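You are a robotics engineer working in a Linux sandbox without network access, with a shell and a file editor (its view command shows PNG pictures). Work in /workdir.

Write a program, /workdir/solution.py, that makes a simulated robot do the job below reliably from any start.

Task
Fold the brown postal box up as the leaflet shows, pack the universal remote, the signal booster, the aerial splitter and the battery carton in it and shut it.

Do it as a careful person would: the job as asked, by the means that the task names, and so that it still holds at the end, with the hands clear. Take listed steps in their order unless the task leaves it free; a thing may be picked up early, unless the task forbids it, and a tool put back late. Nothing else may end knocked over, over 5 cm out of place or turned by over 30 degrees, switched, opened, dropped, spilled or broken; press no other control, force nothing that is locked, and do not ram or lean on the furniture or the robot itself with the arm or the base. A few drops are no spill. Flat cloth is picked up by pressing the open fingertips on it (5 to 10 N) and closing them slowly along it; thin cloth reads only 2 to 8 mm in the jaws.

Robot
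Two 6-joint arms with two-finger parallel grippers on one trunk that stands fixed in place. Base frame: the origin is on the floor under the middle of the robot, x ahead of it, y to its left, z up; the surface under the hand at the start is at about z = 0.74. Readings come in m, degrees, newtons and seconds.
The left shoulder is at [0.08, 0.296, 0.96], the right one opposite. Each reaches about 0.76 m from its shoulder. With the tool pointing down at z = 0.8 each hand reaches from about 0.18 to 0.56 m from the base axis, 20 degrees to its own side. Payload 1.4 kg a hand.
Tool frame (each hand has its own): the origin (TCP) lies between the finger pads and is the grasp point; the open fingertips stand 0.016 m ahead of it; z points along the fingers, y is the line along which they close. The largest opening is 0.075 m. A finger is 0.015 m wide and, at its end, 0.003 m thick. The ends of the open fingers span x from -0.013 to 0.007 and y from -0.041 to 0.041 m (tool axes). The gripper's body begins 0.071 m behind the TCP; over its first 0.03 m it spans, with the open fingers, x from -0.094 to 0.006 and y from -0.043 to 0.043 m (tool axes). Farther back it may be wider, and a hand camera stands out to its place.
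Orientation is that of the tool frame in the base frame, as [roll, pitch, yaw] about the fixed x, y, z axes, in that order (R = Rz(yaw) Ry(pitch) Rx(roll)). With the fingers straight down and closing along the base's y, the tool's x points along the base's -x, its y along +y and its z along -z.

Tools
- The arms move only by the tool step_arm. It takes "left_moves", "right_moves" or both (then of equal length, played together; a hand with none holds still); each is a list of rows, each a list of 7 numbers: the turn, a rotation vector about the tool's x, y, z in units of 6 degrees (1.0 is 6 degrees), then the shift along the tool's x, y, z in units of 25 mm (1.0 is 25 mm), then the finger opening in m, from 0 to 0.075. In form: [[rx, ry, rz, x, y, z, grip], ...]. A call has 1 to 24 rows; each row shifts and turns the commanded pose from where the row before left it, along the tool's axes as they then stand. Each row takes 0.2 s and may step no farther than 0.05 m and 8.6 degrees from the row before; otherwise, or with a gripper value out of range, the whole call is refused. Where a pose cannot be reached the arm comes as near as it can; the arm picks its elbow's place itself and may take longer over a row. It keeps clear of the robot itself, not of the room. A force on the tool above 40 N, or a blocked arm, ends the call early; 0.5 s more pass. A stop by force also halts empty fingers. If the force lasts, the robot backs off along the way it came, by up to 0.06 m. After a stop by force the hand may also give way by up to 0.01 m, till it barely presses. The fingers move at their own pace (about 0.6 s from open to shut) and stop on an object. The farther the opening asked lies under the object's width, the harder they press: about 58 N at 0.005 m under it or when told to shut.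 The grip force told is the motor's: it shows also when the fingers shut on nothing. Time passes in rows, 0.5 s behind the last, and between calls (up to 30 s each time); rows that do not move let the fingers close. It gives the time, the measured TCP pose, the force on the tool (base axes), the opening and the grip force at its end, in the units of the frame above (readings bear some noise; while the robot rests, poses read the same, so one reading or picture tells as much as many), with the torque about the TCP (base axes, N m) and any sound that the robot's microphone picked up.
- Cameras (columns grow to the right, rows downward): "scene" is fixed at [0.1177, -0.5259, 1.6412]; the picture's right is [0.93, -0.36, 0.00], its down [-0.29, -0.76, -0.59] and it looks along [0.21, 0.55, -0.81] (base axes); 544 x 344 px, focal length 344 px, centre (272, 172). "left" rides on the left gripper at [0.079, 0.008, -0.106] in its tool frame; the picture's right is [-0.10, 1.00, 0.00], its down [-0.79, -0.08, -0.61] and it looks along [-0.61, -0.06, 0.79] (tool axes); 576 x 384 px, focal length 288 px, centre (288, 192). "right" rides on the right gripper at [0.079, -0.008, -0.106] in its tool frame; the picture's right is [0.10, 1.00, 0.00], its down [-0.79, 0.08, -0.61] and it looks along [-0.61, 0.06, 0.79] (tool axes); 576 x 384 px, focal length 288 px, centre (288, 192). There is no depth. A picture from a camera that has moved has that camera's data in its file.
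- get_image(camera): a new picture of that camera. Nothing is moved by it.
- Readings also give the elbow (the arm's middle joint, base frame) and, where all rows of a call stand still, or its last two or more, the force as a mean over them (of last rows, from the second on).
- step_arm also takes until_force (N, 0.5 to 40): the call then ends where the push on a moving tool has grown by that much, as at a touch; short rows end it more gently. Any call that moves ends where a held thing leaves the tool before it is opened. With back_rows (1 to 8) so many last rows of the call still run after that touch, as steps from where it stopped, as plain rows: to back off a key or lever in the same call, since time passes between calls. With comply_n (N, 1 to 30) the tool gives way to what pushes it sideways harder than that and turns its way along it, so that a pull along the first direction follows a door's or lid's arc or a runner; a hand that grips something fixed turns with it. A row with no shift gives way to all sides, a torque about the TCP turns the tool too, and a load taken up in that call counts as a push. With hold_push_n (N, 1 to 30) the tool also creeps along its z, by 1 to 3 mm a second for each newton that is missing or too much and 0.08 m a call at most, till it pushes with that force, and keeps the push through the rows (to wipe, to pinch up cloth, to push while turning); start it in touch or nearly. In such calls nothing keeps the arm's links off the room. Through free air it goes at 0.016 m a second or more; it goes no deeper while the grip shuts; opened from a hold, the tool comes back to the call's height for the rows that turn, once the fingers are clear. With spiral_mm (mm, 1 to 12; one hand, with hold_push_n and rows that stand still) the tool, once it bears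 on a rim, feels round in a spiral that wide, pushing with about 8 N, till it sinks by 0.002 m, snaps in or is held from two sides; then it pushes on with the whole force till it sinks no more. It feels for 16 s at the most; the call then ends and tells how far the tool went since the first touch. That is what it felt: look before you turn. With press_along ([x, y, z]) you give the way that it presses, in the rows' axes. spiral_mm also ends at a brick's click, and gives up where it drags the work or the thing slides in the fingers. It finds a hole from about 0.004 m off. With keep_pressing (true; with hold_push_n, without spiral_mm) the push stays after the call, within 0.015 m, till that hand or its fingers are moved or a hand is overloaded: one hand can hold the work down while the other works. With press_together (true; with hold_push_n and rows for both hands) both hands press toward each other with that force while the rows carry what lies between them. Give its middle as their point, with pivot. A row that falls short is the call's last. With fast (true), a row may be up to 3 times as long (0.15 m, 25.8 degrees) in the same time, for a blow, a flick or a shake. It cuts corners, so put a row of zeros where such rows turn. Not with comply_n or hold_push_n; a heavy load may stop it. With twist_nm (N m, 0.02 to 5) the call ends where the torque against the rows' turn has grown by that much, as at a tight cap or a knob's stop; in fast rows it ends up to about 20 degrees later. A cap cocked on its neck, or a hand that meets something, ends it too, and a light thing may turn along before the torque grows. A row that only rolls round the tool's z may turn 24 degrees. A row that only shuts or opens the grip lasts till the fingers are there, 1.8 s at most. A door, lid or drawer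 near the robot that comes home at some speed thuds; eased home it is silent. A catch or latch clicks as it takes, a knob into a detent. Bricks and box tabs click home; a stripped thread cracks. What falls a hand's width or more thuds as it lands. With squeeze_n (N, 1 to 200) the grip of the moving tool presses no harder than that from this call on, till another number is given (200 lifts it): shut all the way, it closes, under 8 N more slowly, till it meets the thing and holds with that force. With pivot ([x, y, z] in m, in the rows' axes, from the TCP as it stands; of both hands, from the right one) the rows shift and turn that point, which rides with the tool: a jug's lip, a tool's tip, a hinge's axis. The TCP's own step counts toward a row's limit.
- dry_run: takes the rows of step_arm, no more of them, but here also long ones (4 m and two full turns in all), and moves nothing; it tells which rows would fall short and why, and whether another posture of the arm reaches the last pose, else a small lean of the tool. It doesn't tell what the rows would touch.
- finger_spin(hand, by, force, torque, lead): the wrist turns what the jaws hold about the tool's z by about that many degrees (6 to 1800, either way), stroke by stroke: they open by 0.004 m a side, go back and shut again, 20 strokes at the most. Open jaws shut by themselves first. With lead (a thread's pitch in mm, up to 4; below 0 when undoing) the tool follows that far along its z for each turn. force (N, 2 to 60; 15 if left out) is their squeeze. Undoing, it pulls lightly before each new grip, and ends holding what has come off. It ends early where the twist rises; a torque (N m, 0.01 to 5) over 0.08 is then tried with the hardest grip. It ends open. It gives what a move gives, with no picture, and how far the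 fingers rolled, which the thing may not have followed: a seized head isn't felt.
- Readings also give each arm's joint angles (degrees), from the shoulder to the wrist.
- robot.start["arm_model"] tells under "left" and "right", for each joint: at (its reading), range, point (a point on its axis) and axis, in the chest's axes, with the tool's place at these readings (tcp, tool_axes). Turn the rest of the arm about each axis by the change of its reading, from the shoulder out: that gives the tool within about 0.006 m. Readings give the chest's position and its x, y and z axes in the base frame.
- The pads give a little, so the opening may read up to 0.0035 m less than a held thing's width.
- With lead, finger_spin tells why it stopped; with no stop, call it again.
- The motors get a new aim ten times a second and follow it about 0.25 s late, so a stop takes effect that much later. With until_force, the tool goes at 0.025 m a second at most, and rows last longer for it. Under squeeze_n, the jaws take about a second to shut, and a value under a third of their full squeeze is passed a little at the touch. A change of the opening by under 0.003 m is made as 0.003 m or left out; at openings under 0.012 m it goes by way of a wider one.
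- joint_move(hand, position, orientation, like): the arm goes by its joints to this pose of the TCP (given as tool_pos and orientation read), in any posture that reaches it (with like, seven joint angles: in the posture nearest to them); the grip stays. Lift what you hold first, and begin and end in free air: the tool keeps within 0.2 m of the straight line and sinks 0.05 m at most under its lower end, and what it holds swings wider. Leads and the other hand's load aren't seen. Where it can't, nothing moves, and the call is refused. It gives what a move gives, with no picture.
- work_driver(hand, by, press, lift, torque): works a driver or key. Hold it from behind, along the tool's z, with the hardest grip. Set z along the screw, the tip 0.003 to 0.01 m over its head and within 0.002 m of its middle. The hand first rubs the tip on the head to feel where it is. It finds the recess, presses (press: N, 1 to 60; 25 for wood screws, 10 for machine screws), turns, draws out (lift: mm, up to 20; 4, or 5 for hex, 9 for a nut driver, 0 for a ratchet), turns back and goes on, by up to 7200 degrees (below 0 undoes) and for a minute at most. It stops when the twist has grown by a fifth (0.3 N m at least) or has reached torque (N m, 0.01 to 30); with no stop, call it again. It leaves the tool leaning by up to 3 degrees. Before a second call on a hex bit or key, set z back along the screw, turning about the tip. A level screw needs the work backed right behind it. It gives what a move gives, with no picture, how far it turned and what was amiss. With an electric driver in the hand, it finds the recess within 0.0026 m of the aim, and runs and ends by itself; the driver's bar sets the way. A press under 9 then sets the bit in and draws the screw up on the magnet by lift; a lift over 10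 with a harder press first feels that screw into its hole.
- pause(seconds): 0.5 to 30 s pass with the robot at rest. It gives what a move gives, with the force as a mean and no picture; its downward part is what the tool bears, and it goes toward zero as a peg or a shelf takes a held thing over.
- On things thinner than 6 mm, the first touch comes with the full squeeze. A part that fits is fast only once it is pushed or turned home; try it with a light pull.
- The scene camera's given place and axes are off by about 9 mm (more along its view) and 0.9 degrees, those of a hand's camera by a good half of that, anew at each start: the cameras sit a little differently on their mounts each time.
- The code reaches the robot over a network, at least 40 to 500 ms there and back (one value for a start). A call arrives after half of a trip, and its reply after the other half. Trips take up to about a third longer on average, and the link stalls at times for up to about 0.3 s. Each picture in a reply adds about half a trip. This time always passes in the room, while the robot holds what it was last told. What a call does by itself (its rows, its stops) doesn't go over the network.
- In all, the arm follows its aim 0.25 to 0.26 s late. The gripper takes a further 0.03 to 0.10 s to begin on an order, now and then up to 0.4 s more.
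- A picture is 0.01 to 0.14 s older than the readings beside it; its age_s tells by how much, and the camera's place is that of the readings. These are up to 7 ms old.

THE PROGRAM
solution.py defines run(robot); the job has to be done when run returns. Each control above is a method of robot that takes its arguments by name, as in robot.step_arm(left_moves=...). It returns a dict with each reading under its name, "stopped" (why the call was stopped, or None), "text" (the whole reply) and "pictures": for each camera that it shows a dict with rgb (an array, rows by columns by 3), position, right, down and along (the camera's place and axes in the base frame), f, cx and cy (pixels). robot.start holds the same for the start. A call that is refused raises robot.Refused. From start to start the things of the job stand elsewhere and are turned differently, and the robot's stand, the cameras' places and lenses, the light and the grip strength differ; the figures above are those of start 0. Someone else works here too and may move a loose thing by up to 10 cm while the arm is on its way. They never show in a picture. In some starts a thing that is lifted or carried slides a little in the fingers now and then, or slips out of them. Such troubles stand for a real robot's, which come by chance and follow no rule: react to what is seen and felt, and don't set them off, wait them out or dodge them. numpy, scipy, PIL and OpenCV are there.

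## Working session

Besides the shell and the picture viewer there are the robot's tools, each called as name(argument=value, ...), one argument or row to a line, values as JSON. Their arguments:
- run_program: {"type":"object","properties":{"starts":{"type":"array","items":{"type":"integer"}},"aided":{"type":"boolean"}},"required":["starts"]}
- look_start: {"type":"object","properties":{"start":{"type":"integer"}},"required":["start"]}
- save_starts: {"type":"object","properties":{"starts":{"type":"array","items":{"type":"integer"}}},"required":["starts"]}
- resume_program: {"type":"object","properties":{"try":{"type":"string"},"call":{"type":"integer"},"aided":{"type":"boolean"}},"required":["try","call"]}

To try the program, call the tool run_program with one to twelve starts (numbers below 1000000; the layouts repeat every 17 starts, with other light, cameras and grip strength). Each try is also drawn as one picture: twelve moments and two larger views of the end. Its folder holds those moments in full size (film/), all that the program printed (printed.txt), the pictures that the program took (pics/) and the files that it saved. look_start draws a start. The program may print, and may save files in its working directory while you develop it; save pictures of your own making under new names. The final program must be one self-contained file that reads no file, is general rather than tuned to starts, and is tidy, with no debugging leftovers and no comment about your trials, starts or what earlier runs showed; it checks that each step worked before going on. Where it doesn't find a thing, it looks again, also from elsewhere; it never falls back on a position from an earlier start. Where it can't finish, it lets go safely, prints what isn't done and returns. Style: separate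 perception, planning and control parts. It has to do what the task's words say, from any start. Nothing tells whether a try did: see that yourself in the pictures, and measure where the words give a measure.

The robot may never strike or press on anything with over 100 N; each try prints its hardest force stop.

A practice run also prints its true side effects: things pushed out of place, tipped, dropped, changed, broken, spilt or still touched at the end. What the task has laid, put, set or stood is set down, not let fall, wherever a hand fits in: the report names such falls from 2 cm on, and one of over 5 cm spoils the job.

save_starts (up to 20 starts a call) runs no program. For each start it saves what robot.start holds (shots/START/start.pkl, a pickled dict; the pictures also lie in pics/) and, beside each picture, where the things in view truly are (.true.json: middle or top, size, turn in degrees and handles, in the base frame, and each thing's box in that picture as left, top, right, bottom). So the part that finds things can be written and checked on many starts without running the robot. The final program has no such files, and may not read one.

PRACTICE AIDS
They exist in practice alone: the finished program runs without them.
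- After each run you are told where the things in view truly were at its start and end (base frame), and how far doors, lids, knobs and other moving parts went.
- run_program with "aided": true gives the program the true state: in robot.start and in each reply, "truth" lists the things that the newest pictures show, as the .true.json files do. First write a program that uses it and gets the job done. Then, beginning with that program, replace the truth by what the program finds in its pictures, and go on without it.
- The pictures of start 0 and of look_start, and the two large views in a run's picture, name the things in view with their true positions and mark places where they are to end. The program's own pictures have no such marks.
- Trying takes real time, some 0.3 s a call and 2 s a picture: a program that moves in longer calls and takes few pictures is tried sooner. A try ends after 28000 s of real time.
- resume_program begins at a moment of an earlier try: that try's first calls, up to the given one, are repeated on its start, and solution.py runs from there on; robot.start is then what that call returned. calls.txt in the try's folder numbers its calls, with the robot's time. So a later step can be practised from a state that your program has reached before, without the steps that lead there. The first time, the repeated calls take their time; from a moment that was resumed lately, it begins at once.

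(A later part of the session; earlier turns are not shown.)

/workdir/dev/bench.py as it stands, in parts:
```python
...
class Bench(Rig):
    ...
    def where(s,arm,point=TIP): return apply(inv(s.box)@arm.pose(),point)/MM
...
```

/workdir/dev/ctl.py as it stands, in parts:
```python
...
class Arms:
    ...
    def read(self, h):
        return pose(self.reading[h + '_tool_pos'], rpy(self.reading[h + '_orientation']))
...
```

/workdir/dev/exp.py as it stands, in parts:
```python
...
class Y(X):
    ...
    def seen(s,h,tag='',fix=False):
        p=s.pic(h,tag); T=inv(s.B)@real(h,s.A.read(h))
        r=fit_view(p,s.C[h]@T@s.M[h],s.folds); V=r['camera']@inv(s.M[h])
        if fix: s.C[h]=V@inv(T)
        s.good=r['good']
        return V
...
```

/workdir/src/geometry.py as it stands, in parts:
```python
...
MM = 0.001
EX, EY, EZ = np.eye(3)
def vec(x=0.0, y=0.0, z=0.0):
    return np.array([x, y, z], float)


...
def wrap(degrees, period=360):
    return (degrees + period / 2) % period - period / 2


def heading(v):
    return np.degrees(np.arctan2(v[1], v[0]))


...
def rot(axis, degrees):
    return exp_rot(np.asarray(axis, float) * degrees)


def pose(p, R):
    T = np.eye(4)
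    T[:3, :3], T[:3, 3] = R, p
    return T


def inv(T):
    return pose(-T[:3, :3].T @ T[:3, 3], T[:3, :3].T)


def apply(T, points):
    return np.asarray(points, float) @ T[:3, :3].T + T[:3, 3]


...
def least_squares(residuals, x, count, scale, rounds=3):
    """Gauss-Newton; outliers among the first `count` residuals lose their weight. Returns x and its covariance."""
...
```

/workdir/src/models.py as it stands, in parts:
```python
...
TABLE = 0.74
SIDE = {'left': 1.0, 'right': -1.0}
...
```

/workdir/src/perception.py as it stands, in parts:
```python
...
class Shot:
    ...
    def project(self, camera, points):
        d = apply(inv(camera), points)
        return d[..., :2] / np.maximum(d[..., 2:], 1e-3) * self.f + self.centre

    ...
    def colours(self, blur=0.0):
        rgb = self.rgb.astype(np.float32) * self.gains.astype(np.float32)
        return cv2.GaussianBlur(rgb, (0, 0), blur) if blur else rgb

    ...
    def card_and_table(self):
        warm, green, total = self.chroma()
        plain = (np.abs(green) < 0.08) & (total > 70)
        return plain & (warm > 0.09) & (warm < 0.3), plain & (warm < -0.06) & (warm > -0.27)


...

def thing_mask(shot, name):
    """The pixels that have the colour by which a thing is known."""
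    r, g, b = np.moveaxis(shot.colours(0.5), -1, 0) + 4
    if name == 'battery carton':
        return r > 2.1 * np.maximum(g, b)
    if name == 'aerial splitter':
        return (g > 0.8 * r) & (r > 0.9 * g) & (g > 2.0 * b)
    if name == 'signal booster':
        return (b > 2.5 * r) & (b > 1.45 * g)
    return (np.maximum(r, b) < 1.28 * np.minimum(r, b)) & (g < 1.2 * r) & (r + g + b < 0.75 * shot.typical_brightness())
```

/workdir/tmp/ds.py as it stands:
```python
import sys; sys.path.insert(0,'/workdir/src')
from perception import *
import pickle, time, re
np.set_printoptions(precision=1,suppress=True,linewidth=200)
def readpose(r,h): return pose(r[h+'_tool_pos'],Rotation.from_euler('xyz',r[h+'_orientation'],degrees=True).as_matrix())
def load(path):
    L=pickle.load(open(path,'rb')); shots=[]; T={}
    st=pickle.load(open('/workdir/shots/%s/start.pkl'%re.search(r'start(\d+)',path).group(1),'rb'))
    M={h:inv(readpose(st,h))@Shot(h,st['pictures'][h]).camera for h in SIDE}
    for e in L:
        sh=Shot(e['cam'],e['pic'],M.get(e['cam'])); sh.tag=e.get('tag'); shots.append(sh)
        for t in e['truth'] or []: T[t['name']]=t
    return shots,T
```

View /workdir/tmp/m.png

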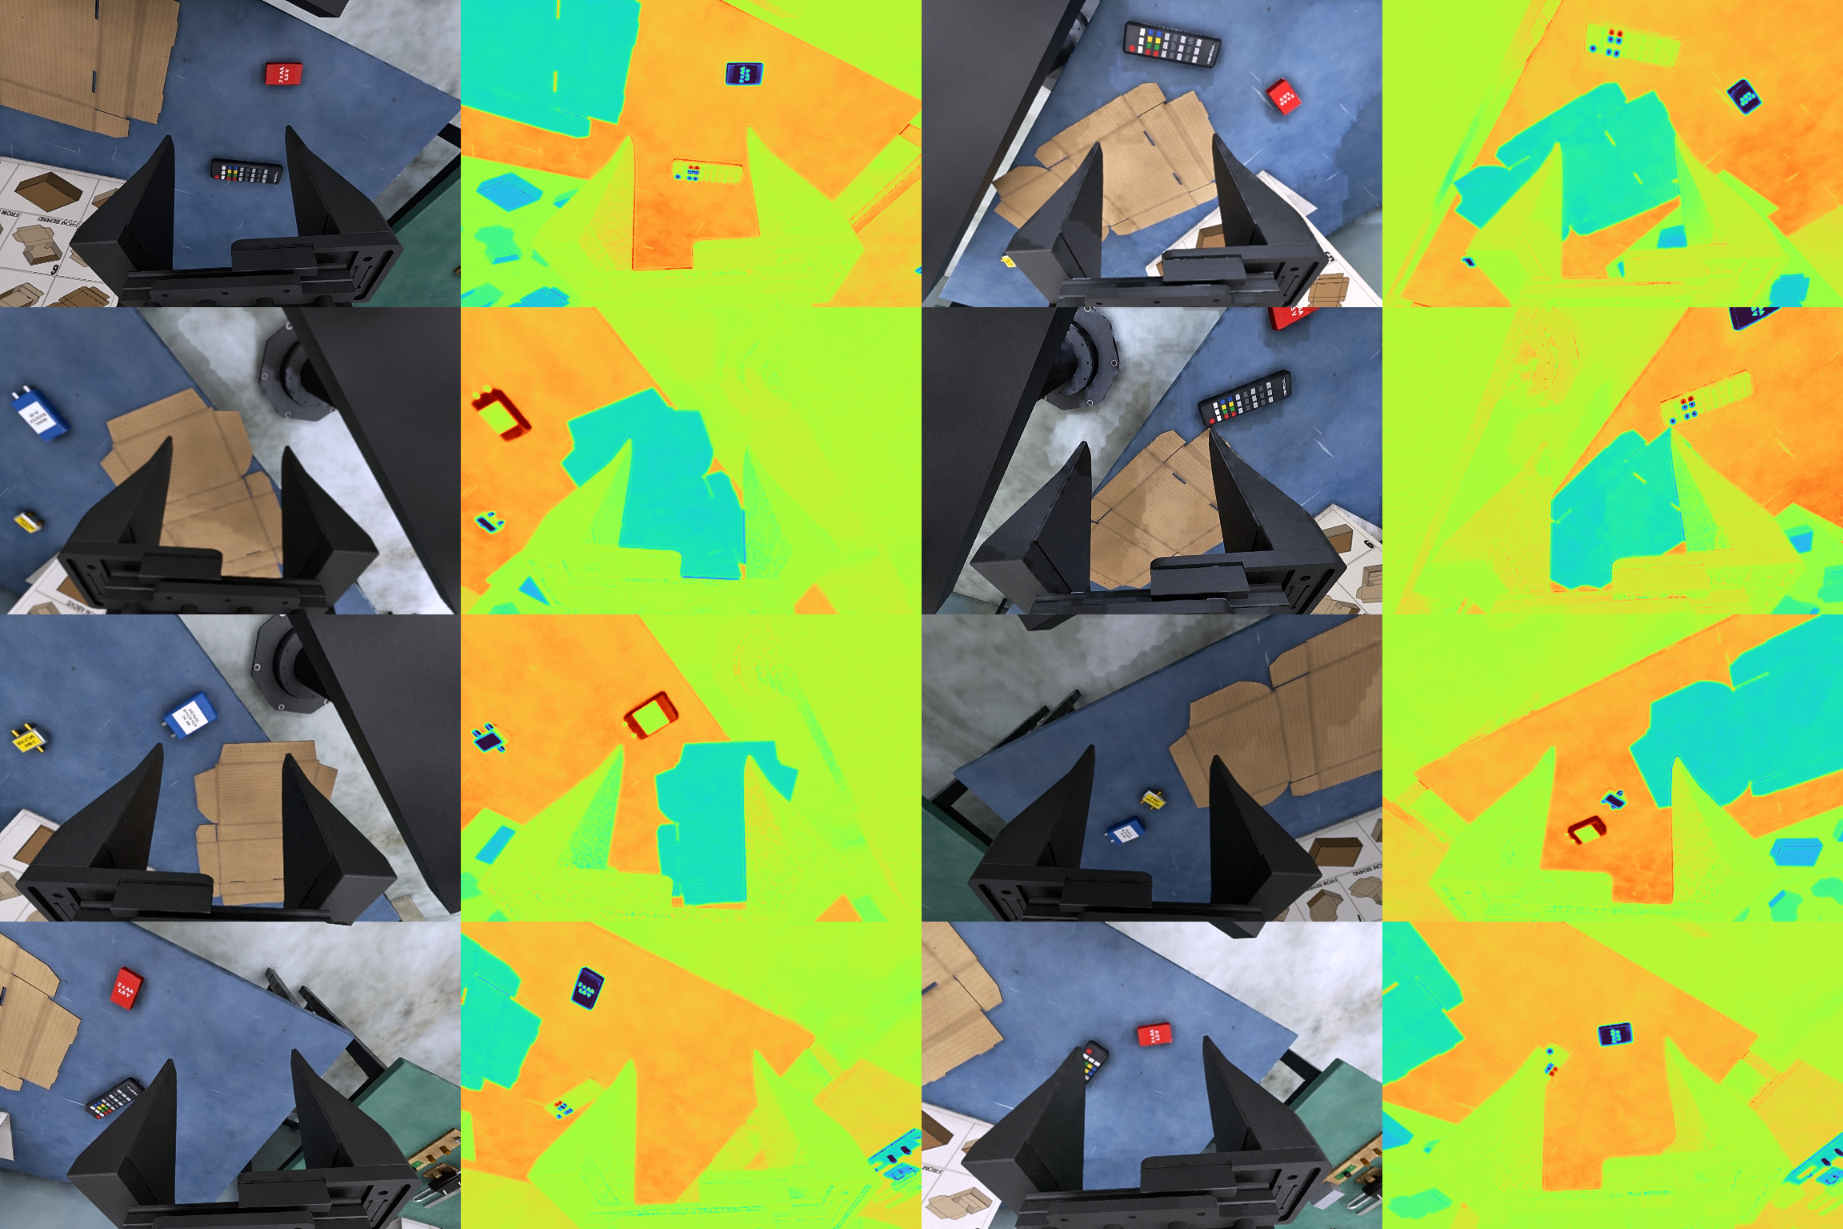

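```bash
cd /workdir && python3 - <<'E'
p='src/perception.py'; s=open(p).read()
i=s.index('def thing_mask(shot, name):')
s=s[:i]+'''def find_gripper(shots):
    """The pixels that the open gripper covers: those that are dark in all of a hand's pictures."""
    brightest = cv2.GaussianBlur(np.max([shot.rgb.max(2) for shot in shots], 0), (0, 0), 1.0)
    dark = brightest < 0.62 * np.median(brightest[:120])
    _, labels = cv2.connectedComponents(dark.astype(np.uint8))
    covered = (dark & np.isin(labels, labels[-1])).astype(np.uint8)
    return cv2.dilate(cv2.morphologyEx(covered, cv2.MORPH_CLOSE, np.ones((11, 11))), np.ones((7, 7))) > 0


def thing_mask(shot, name):
    """The pixels that have the colour by which a thing is known."""
    r, g, b = np.moveaxis(shot.colours(0.5), -1, 0) + 4
    if name == 'battery carton':
        return r > 2.1 * np.maximum(g, b)
    if name == 'aerial splitter':
        return (g > 0.84 * r) & (r > 0.9 * g) & (g > 2.0 * b)
    if name == 'signal booster':
        return (b > 2.5 * r) & (b > 1.45 * g)
    surroundings = np.logical_or(*shot.card_and_table())
    level = np.median((r + g + b)[surroundings]) if surroundings.any() else 0
    return (b < 1.38 * r) & (r < 1.25 * b) & (g < 1.25 * r) & (r + g + b < 0.68 * level)


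def has_coloured_keys(shot, region):
    r, g, b = (shot.colours()[region] + 4).T
    return (r > 1.5 * g).sum() > 1 and ((g > 1.15 * r) & (g > 1.15 * b)).any()


def find_thing(shot, name, hidden=None):
    """A thing's pose where it lies, the share of it that is in view and its area in pixels; or None."""
    thing = THINGS[name]
    blind = np.zeros(shot.rgb.shape[:2], bool) if hidden is None else hidden.copy()
    blind[[0, -1]] = blind[:, [0, -1]] = True
    near_blind = cv2.dilate(blind.astype(np.uint8), np.ones((5, 5))) > 0
    mask = cv2.morphologyEx((thing_mask(shot, name) & ~blind).astype(np.uint8), cv2.MORPH_CLOSE, np.ones((5, 5)))

    def hull(x):
        corners = shot.project(shot.camera, apply(lying(x[0] * MM, x[1] * MM, x[2]), thing.seen))
        return cv2.convexHull(corners.astype(np.float32))[:, 0], corners

    def filled(polygon):
        return cv2.fillConvexPoly(np.zeros_like(mask), np.round(polygon * 16).astype(np.int32), 1, shift=4) > 0

    def residuals(x):
        corners = hull(x)[1]
        a = corners[cv2.convexHull(corners.astype(np.float32), returnPoints=False)[:, 0]]
        sides = np.roll(a, -1, 0) - a
        normals = sides[:, ::-1] * [1, -1] / np.linalg.norm(sides, axis=1)[:, None]
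        return np.r_[((rim[:, None] - a) * normals).sum(2).max(1) + 0.5, (x - guess) / 30]

    best = None
    for contour in cv2.findContours(mask, cv2.RETR_EXTERNAL, cv2.CHAIN_APPROX_NONE)[0]:
        if len(contour) < 20:
            continue
        pixels = contour[:, 0]
        rays = shot.rays(shot.camera, pixels)
        if rays[:, 2].max() > -0.2:
            continue
        spots = shot.camera[:2, 3] + rays[:, :2] * (TABLE + thing.seen[:, 2].mean() - shot.camera[2, 3]) / rays[:, 2:]
        middle, size, angle = cv2.minAreaRect((spots / MM).astype(np.float32))
        if not 0.5 < max(size) * MM / np.ptp(thing.seen, axis=0).max() < 2.2:
            continue
        blob = filled(cv2.convexHull(pixels)[:, 0]) & ~blind
        rim = pixels[~near_blind[pixels[:, 1], pixels[:, 0]]][::max(1, len(pixels) // 120)]
        if len(rim) < 12 or name == 'universal remote' and not has_coloured_keys(shot, blob):
            continue
        for turn in (0, 45, 90, 135):
            guess = x = np.array([*middle, angle + turn])
            for scale in (4.0, 1.0):
                x, _ = least_squares(residuals, x, len(rim), scale, rounds=4)
            model = filled(hull(x)[0]) & ~blind
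            overlap = (model & blob).sum() / (model | blob).sum()
            if overlap > (best[0] if best else 0.7):
                best = overlap, lying(x[0] * MM, x[1] * MM, x[2]), model.sum() / cv2.contourArea(hull(x)[0]), model.sum()
    find_thing.overlap = best and best[0]
    return best and best[1:]
'''
open(p,'w').write(s)
p='src/models.py'; s=open(p).read()
s+='''

def block(x, y, low, high):
    return np.array([(i * x / 2, j * y / 2, z) for i in (-1, 1) for j in (-1, 1) for z in (low, high)]) * MM


def lying(x, y, yaw):
    return pose([x, y, TABLE], rot(EZ, yaw))


class Thing:
    """A thing to pack. The jaws close along its y; `seen` is the part that has its colour, `slot` its place in the box."""

    def __init__(self, size, seen, squeeze, slot, nudge):
        self.size, self.seen, self.squeeze, self.slot, self.nudge = vec(*size) * MM, block(*seen), squeeze, slot, nudge


THINGS = {
    'universal remote': Thing((140, 41, 19), (135, 40, 0, 18), 25, (0, -31), 0),
    'battery carton': Thing((31, 54, 16), (31, 54, 0, 16), 8, (18.5, 29), 0),
    'signal booster': Thing((92, 46, 22), (74, 46, 0, 22), 25, (-43, 29), -6),
    'aerial splitter': Thing((46, 48, 17), (20, 40, 16.5, 17), 25, (61, 29), 6),
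}
'''
open(p,'w').write(s)
E
cat > tmp/t8.py <<'E'
from ds import *
D=pickle.load(open('cal.pkl','rb'))
ims=[]; t0=time.time(); N=0
for s,(shots,T,B,arms) in D.items():
    hid={h:find_gripper([u for u in shots if u.name==h]) for h in SIDE}
    ims+=[np.where(hid[h][...,None],[u for u in shots if u.name==h][0].rgb//2+np.array([0,90,0],np.uint8),[u for u in shots if u.name==h][0].rgb)[::2,::2] for h in SIDE]
    tb=T['brown postal box']; G=B@inv(pose([*tb['centre'][:2],0.74],rot(EZ,tb['yaw'])))
    for n in THINGS:
        t=T[n]; I=G@pose(t['centre'],rot(EZ,t['yaw']+(90 if n in('universal remote','signal booster','aerial splitter') else 0))); out=[]
        for u in shots:
            if u.tag=='close': continue
            r=find_thing(u,n,hid.get(u.name)); N+=1
            if r:
                E=inv(I)@r[0]; out.append('%s%s[%.0f %.0f %.0f|%.2f %.1f]'%(u.name[0],u.tag[0],*(E[:2,3]/MM),wrap(heading(E[:,0]),180),find_thing.overlap,r[1]))
        print(s,n[:8],*out)
print((time.time()-t0)/N)
cv2.imwrite('m.png',np.vstack([np.hstack(ims[i:i+6]) for i in range(0,18,6)])[...,::-1])
E
cd tmp; python3 t8.py
```

```text
0 universa lw[-5 11 -1|0.77 1.1] lf[-1 -2 10|0.83 0.6] rf[1034 -364 75|0.81 0.1]
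0 battery  lw[-5 -5 0|0.92 1.1] lf[-4 -4 -1|0.98 0.3]
0 signal b lf[-1 14 8|0.84 1.1] rf[-8 10 -90|0.74 0.5] rf[2 1 4|0.88 1.1]
0 aerial s rw[1 1 1|0.89 1.1] rw[2 2 1|0.89 1.1] rf[2 3 1|0.88 1.1] rf[0 -0 0|0.94 1.1]
1 universa ss[-0 -4 1|0.87 1.1] lw[2 -5 1|0.95 1.0] lw[2 -2 1|0.93 1.0] lf[1 -4 -0|0.96 0.8]
1 battery  ss[-14 -7 3|0.85 1.1] lw[-2 -2 0|0.94 0.4] lw[0 -2 3|0.88 1.1] lf[-4 -1 3|0.85 1.1] lf[-0 -2 3|0.86 1.1]
1 signal b rw[3 3 -3|0.88 1.1] rw[2 1 -2|0.92 1.0] lf[11 -4 -2|0.78 0.9] rf[5 4 -1|0.90 0.4] rf[3 0 -4|0.89 1.0]
1 aerial s rw[0 2 -0|0.83 1.1] rf[0 3 1|0.77 1.0]
2 universa lw[-6 -2 4|0.82 1.0] lf[-7 -11 -0|0.72 1.0]
2 battery  lw[5 3 -1|0.88 1.1] lw[3 -1 1|0.89 1.1] lf[5 1 2|0.89 1.0] lf[1 -1 2|0.88 1.0] rf[4 7 3|0.79 0.7]
2 signal b ss[35 -20 -3|0.88 1.1] rw[3 -2 1|0.89 0.9] rw[4 -0 0|0.89 1.0] lf[4 8 7|0.73 1.1] rf[5 -0 0|0.90 1.0]
2 aerial s rw[2 -1 5|0.73 1.1]
3 universa ss[-6 -19 -1|0.83 1.1] lw[-0 0 0|0.94 1.0] lf[1 -1 0|0.93 1.0] lf[-3 2 0|0.94 0.8]
3 battery  ss[-15 -9 2|0.88 1.1] lw[1 -3 1|0.91 1.1] lw[-0 1 1|0.93 0.7] rw[3 4 -11|0.81 1.0] lf[-0 -2 2|0.92 1.0] lf[4 -1 0|0.96 0.1]
3 signal b rw[-8 14 -90|0.78 0.3] rw[4 -0 1|0.92 1.0] lf[5 5 5|0.70 0.9] rf[6 -1 2|0.93 1.0] rf[4 2 5|0.89 1.0]
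3 aerial s rw[-0 1 -0|0.85 1.1] rf[-1 1 3|0.90 1.1]
4 universa ss[-74 -294 19|0.83 1.1] lw[2 -0 3|0.87 1.0] lf[-1 4 1|0.86 1.0] lf[2 8 1|0.74 1.0] rf[-12 -8 5|0.72 1.1]
4 battery  lw[-5 3 2|0.90 1.0] lw[-1 1 0|0.97 0.5] lf[-1 4 -0|0.92 1.0] lf[-3 0 0|0.96 0.6]
4 signal b ss[-0 -10 3|0.88 1.1] rw[3 1 -1|0.96 0.8] lf[6 -6 -3|0.73 0.8] rf[7 4 1|0.89 0.9] rf[3 -0 -5|0.90 1.0]
4 aerial s rw[2 -1 -0|0.85 1.1] rw[-0 1 0|0.90 1.1] rf[2 2 -0|0.91 0.6] rf[-1 0 -0|0.93 1.1]
5 universa lw[-4 2 1|0.91 1.0] lw[1 -2 0|0.93 1.0] lf[4 0 0|0.93 1.0] lf[6 -0 1|0.90 1.0]
5 battery  ss[10 5 4|0.71 1.1] lw[-1 -2 -4|0.85 1.1] lf[-2 2 -10|0.82 1.1] lf[-2 -4 -1|0.90 0.5] rf[12 -15 -68|0.81 0.5]
5 signal b rw[5 4 1|0.94 1.0] rw[4 1 1|0.94 1.0] lf[11 -5 -9|0.92 0.2] rf[3 3 1|0.92 1.0] rf[4 3 2|0.92 1.0]
5 aerial s
6 universa lw[-5 0 1|0.87 1.0] lf[-5 1 -0|0.91 0.8]
6 battery  lw[0 -4 -4|0.83 1.1] lw[-3 -3 -3|0.89 1.1] lf[-0 -6 1|0.88 1.0] lf[-1 -1 -8|0.84 1.1]
6 signal b rw[2 -3 -0|0.92 0.9] rw[2 -1 0|0.94 1.0] lf[-3 1 -1|0.79 0.8] rf[3 -2 1|0.94 1.0] rf[2 2 4|0.88 1.0]
6 aerial s rw[-3 -0 -1|0.83 1.1] rw[-1 0 3|0.79 1.1] rf[-1 -1 0|0.84 1.0]
7 universa lw[492 772 -44|0.75 0.8] lf[-6 -6 -0|0.80 0.8]
7 battery  lw[3 4 -2|0.91 1.1] lw[-0 0 0|0.94 1.0] lf[3 1 -0|0.91 1.1] lf[0 2 -2|0.90 1.0] rf[-7 7 -15|0.78 1.1]
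7 signal b ss[10 -8 -1|0.95 1.1] rw[2 -3 1|0.89 1.1] rf[1 -7 -2|0.91 0.6] rf[3 -2 -1|0.91 0.2]
7 aerial s ss[-1 -5 59|0.72 1.2] rw[-3 1 -0|0.86 1.1] rw[-1 -1 0|0.90 1.1] rf[-1 -1 1|0.90 1.1]
8 universa lw[-11 -1 -1|0.91 0.9] lw[2 -3 -0|0.94 0.7] lf[-4 0 2|0.87 1.0] lf[-0 -2 3|0.81 1.1]
8 battery  lw[0 5 -4|0.89 1.0] lw[-2 1 -1|0.88 1.0] lf[1 3 -2|0.88 1.1] lf[-2 4 -3|0.89 1.0] rf[-7 8 6|0.90 0.2]
8 signal b rw[3 -0 1|0.92 1.0] rw[3 2 -2|0.74 0.3] rf[3 -2 1|0.92 1.0]
8 aerial s rw[0 1 0|0.87 0.9] rf[0 -1 6|0.73 1.2]
0.021623279577420083
```

View /workdir/tmp/m.png

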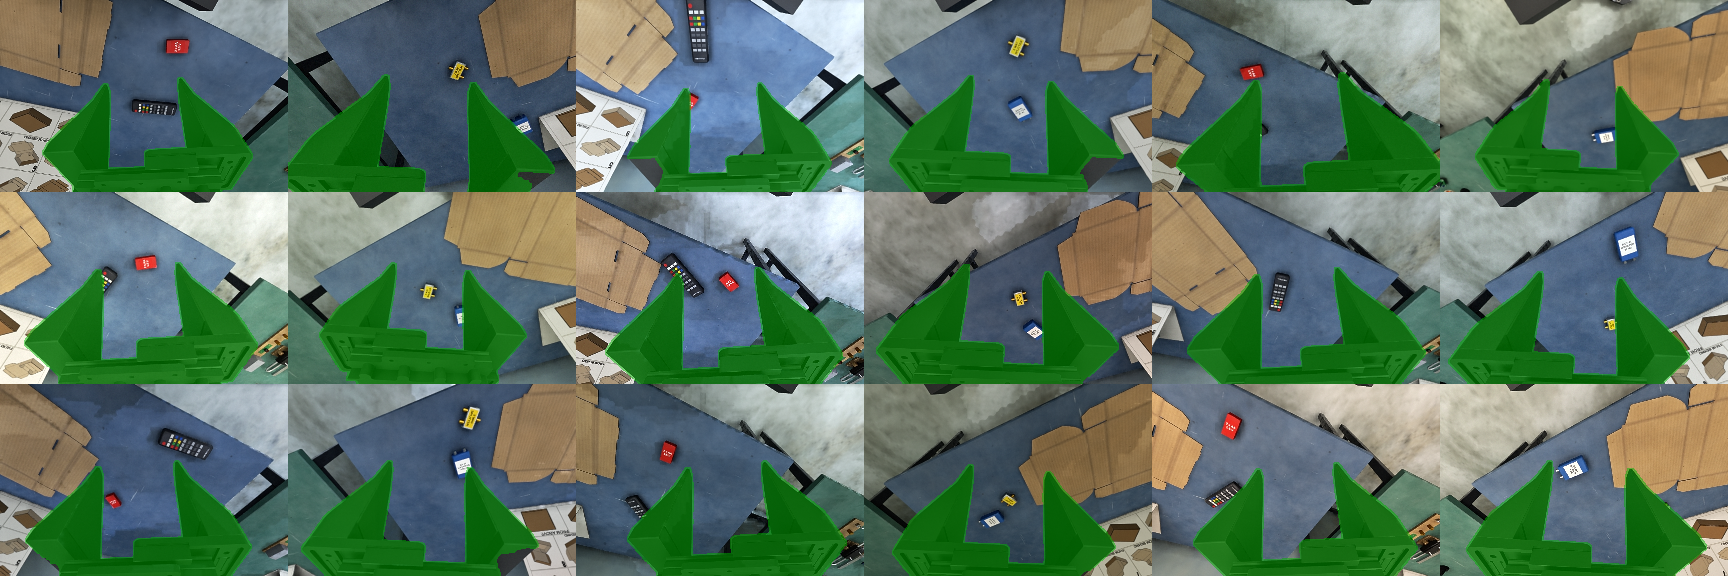

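```bash
cd /workdir && python3 - <<'E'
p='src/perception.py'; s=open(p).read()
s=s.replace('''    mask = cv2.morphologyEx((thing_mask(shot, name) & ~blind).astype(np.uint8), cv2.MORPH_CLOSE, np.ones((5, 5)))
''','''    mask = (thing_mask(shot, name) & ~blind).astype(np.uint8)
    mask = cv2.morphologyEx(mask, cv2.MORPH_CLOSE, np.ones((1, 1) if name == 'aerial splitter' else (5, 5)))
''')
s=s.replace('''        if len(rim) < 12 or name == 'universal remote' and not has_coloured_keys(shot, blob):
            continue
''','''        if len(rim) < 12 or not on_table(middle) or name == 'universal remote' and not is_remote(shot, blob, blind):
            continue
''')
s=s.replace('''def has_coloured_keys(shot, region):
    r, g, b = (shot.colours()[region] + 4).T
    return (r > 1.5 * g).sum() > 1 and ((g > 1.15 * r) & (g > 1.15 * b)).any()
''','''def is_remote(shot, blob, blind):
    """Whether a dark blob has coloured keys and lies on the table or the card."""
    r, g, b = (shot.colours()[blob] + 4).T
    grown = [cv2.dilate(blob.astype(np.uint8), np.ones((k, k))) > 0 for k in (7, 13)]
    around = np.logical_or(*shot.card_and_table())[grown[1] & ~grown[0] & ~blind]
    return (r > 1.5 * g).sum() > 1 and ((g > 1.15 * r) & (g > 1.15 * b)).any() and around.sum() > 0.5 * len(around)


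def on_table(place):
    return 120 < place[0] < 950 and abs(place[1]) < 700
''')
s=s.replace("if overlap > (best[0] if best else 0.7):","if overlap > (best[0] if best else 0.5):")
s=s.replace('''    find_thing.overlap = best and best[0]
    return best and best[1:]
''','''    return best and Sighting(*best)
''')
s=s.replace('''def find_thing(shot, name, hidden=None):
    """A thing's pose where it lies, the share of it that is in view and its area in pixels; or None."""
''','''class Sighting:
    """Where a thing lies, how well its shape fitted, the share of it that was in view and its area in pixels."""

    def __init__(self, overlap, place, share, area):
        self.overlap, self.place, self.share = overlap, place, min(share, 1.0)
        self.quality = np.sqrt(area) * (overlap * self.share) ** 4


def find_thing(shot, name, hidden=None):
    """The best sighting of a thing in one picture, or None."""
''')
s=s.replace("if len(contour) < 20:","if len(contour) < 16:")
open(p,'w').write(s)
E
cat > tmp/t8.py <<'E'
from ds import *
D=pickle.load(open('cal.pkl','rb'))
for s,(shots,T,B,arms) in D.items():
    hid={h:find_gripper([u for u in shots if u.name==h]) for h in SIDE}
    tb=T['brown postal box']; G=B@inv(pose([*tb['centre'][:2],0.74],rot(EZ,tb['yaw']))); line=[]
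    for n in THINGS:
        t=T[n]; I=G@pose(t['centre'],rot(EZ,t['yaw']+(90 if n in('universal remote','signal booster','aerial splitter') else 0))); out=[]
        for u in shots:
            r=find_thing(u,n,hid.get(u.name))
            if r: E=inv(I)@r.place; out.append((r.quality,'%s%s[%.0f %.0f %.0f|%.2f q%.0f]'%(u.name[0],u.tag[0],*(E[:2,3]/MM),wrap(heading(E[:,0]),180),r.overlap,r.quality),np.hypot(*E[:2,3])))
        out.sort(reverse=True); line.append(n[:4]+' %d '%len(out)+(out[0][1] if out else '')+''.join(' BAD'+o[1] for o in out if o[2]>0.05))
    print(s,*line)
E
cd tmp; python3 t8.py
```

```text
0 univ 7 lw[-5 11 -1|0.77 q18] BADrf[1034 -364 75|0.81 q0] batt 7 lw[-5 -5 0|0.92 q26] sign 11 lc[5 -1 -4|0.89 q21] aeri 6 rf[1 -0 1|0.95 q28]
1 univ 9 lw[2 -5 1|0.95 q53] batt 10 lw[0 -2 3|0.88 q21] sign 11 rw[2 1 -2|0.92 q43] aeri 10 rf[1 3 -2|0.86 q18]
2 univ 4 lw[-6 -2 4|0.82 q27] BADlc[-131 742 -70|0.78 q0] batt 10 lf[1 -1 2|0.88 q30] sign 13 rw[4 -0 0|0.89 q33] aeri 2 rw[2 -1 5|0.73 q5]
3 univ 6 lw[-0 0 0|0.94 q46] batt 8 lf[-0 -2 2|0.92 q33] sign 11 rw[4 -0 1|0.92 q36] aeri 7 rf[-1 1 2|0.88 q20]
4 univ 10 lc[-8 -0 0|0.93 q48] batt 7 lf[-1 4 -0|0.92 q29] sign 9 rf[3 -0 -5|0.90 q30] aeri 8 rf[-1 0 -0|0.93 q20]
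5 univ 7 lw[1 -2 0|0.93 q49] batt 9 lc[-1 3 -3|0.86 q18] sign 9 rf[4 3 2|0.92 q53] aeri 5 rw[1 -1 1|0.83 q11]
6 univ 2 lw[-5 0 1|0.87 q35] batt 12 lw[-3 -3 -3|0.89 q24] sign 10 rw[2 -1 0|0.94 q41] aeri 3 rf[-2 -2 3|0.83 q15]
7 univ 2 lf[-6 -6 -0|0.80 q6] batt 10 lf[0 2 -2|0.90 q27] sign 9 rc[5 -0 5|0.90 q29] aeri 7 rw[-1 -1 -0|0.91 q19]
8 univ 6 lf[-4 0 2|0.87 q24] batt 9 lf[-2 4 -3|0.89 q30] sign 8 rf[3 -2 1|0.92 q44] aeri 7 rw[-0 1 2|0.86 q5]
```

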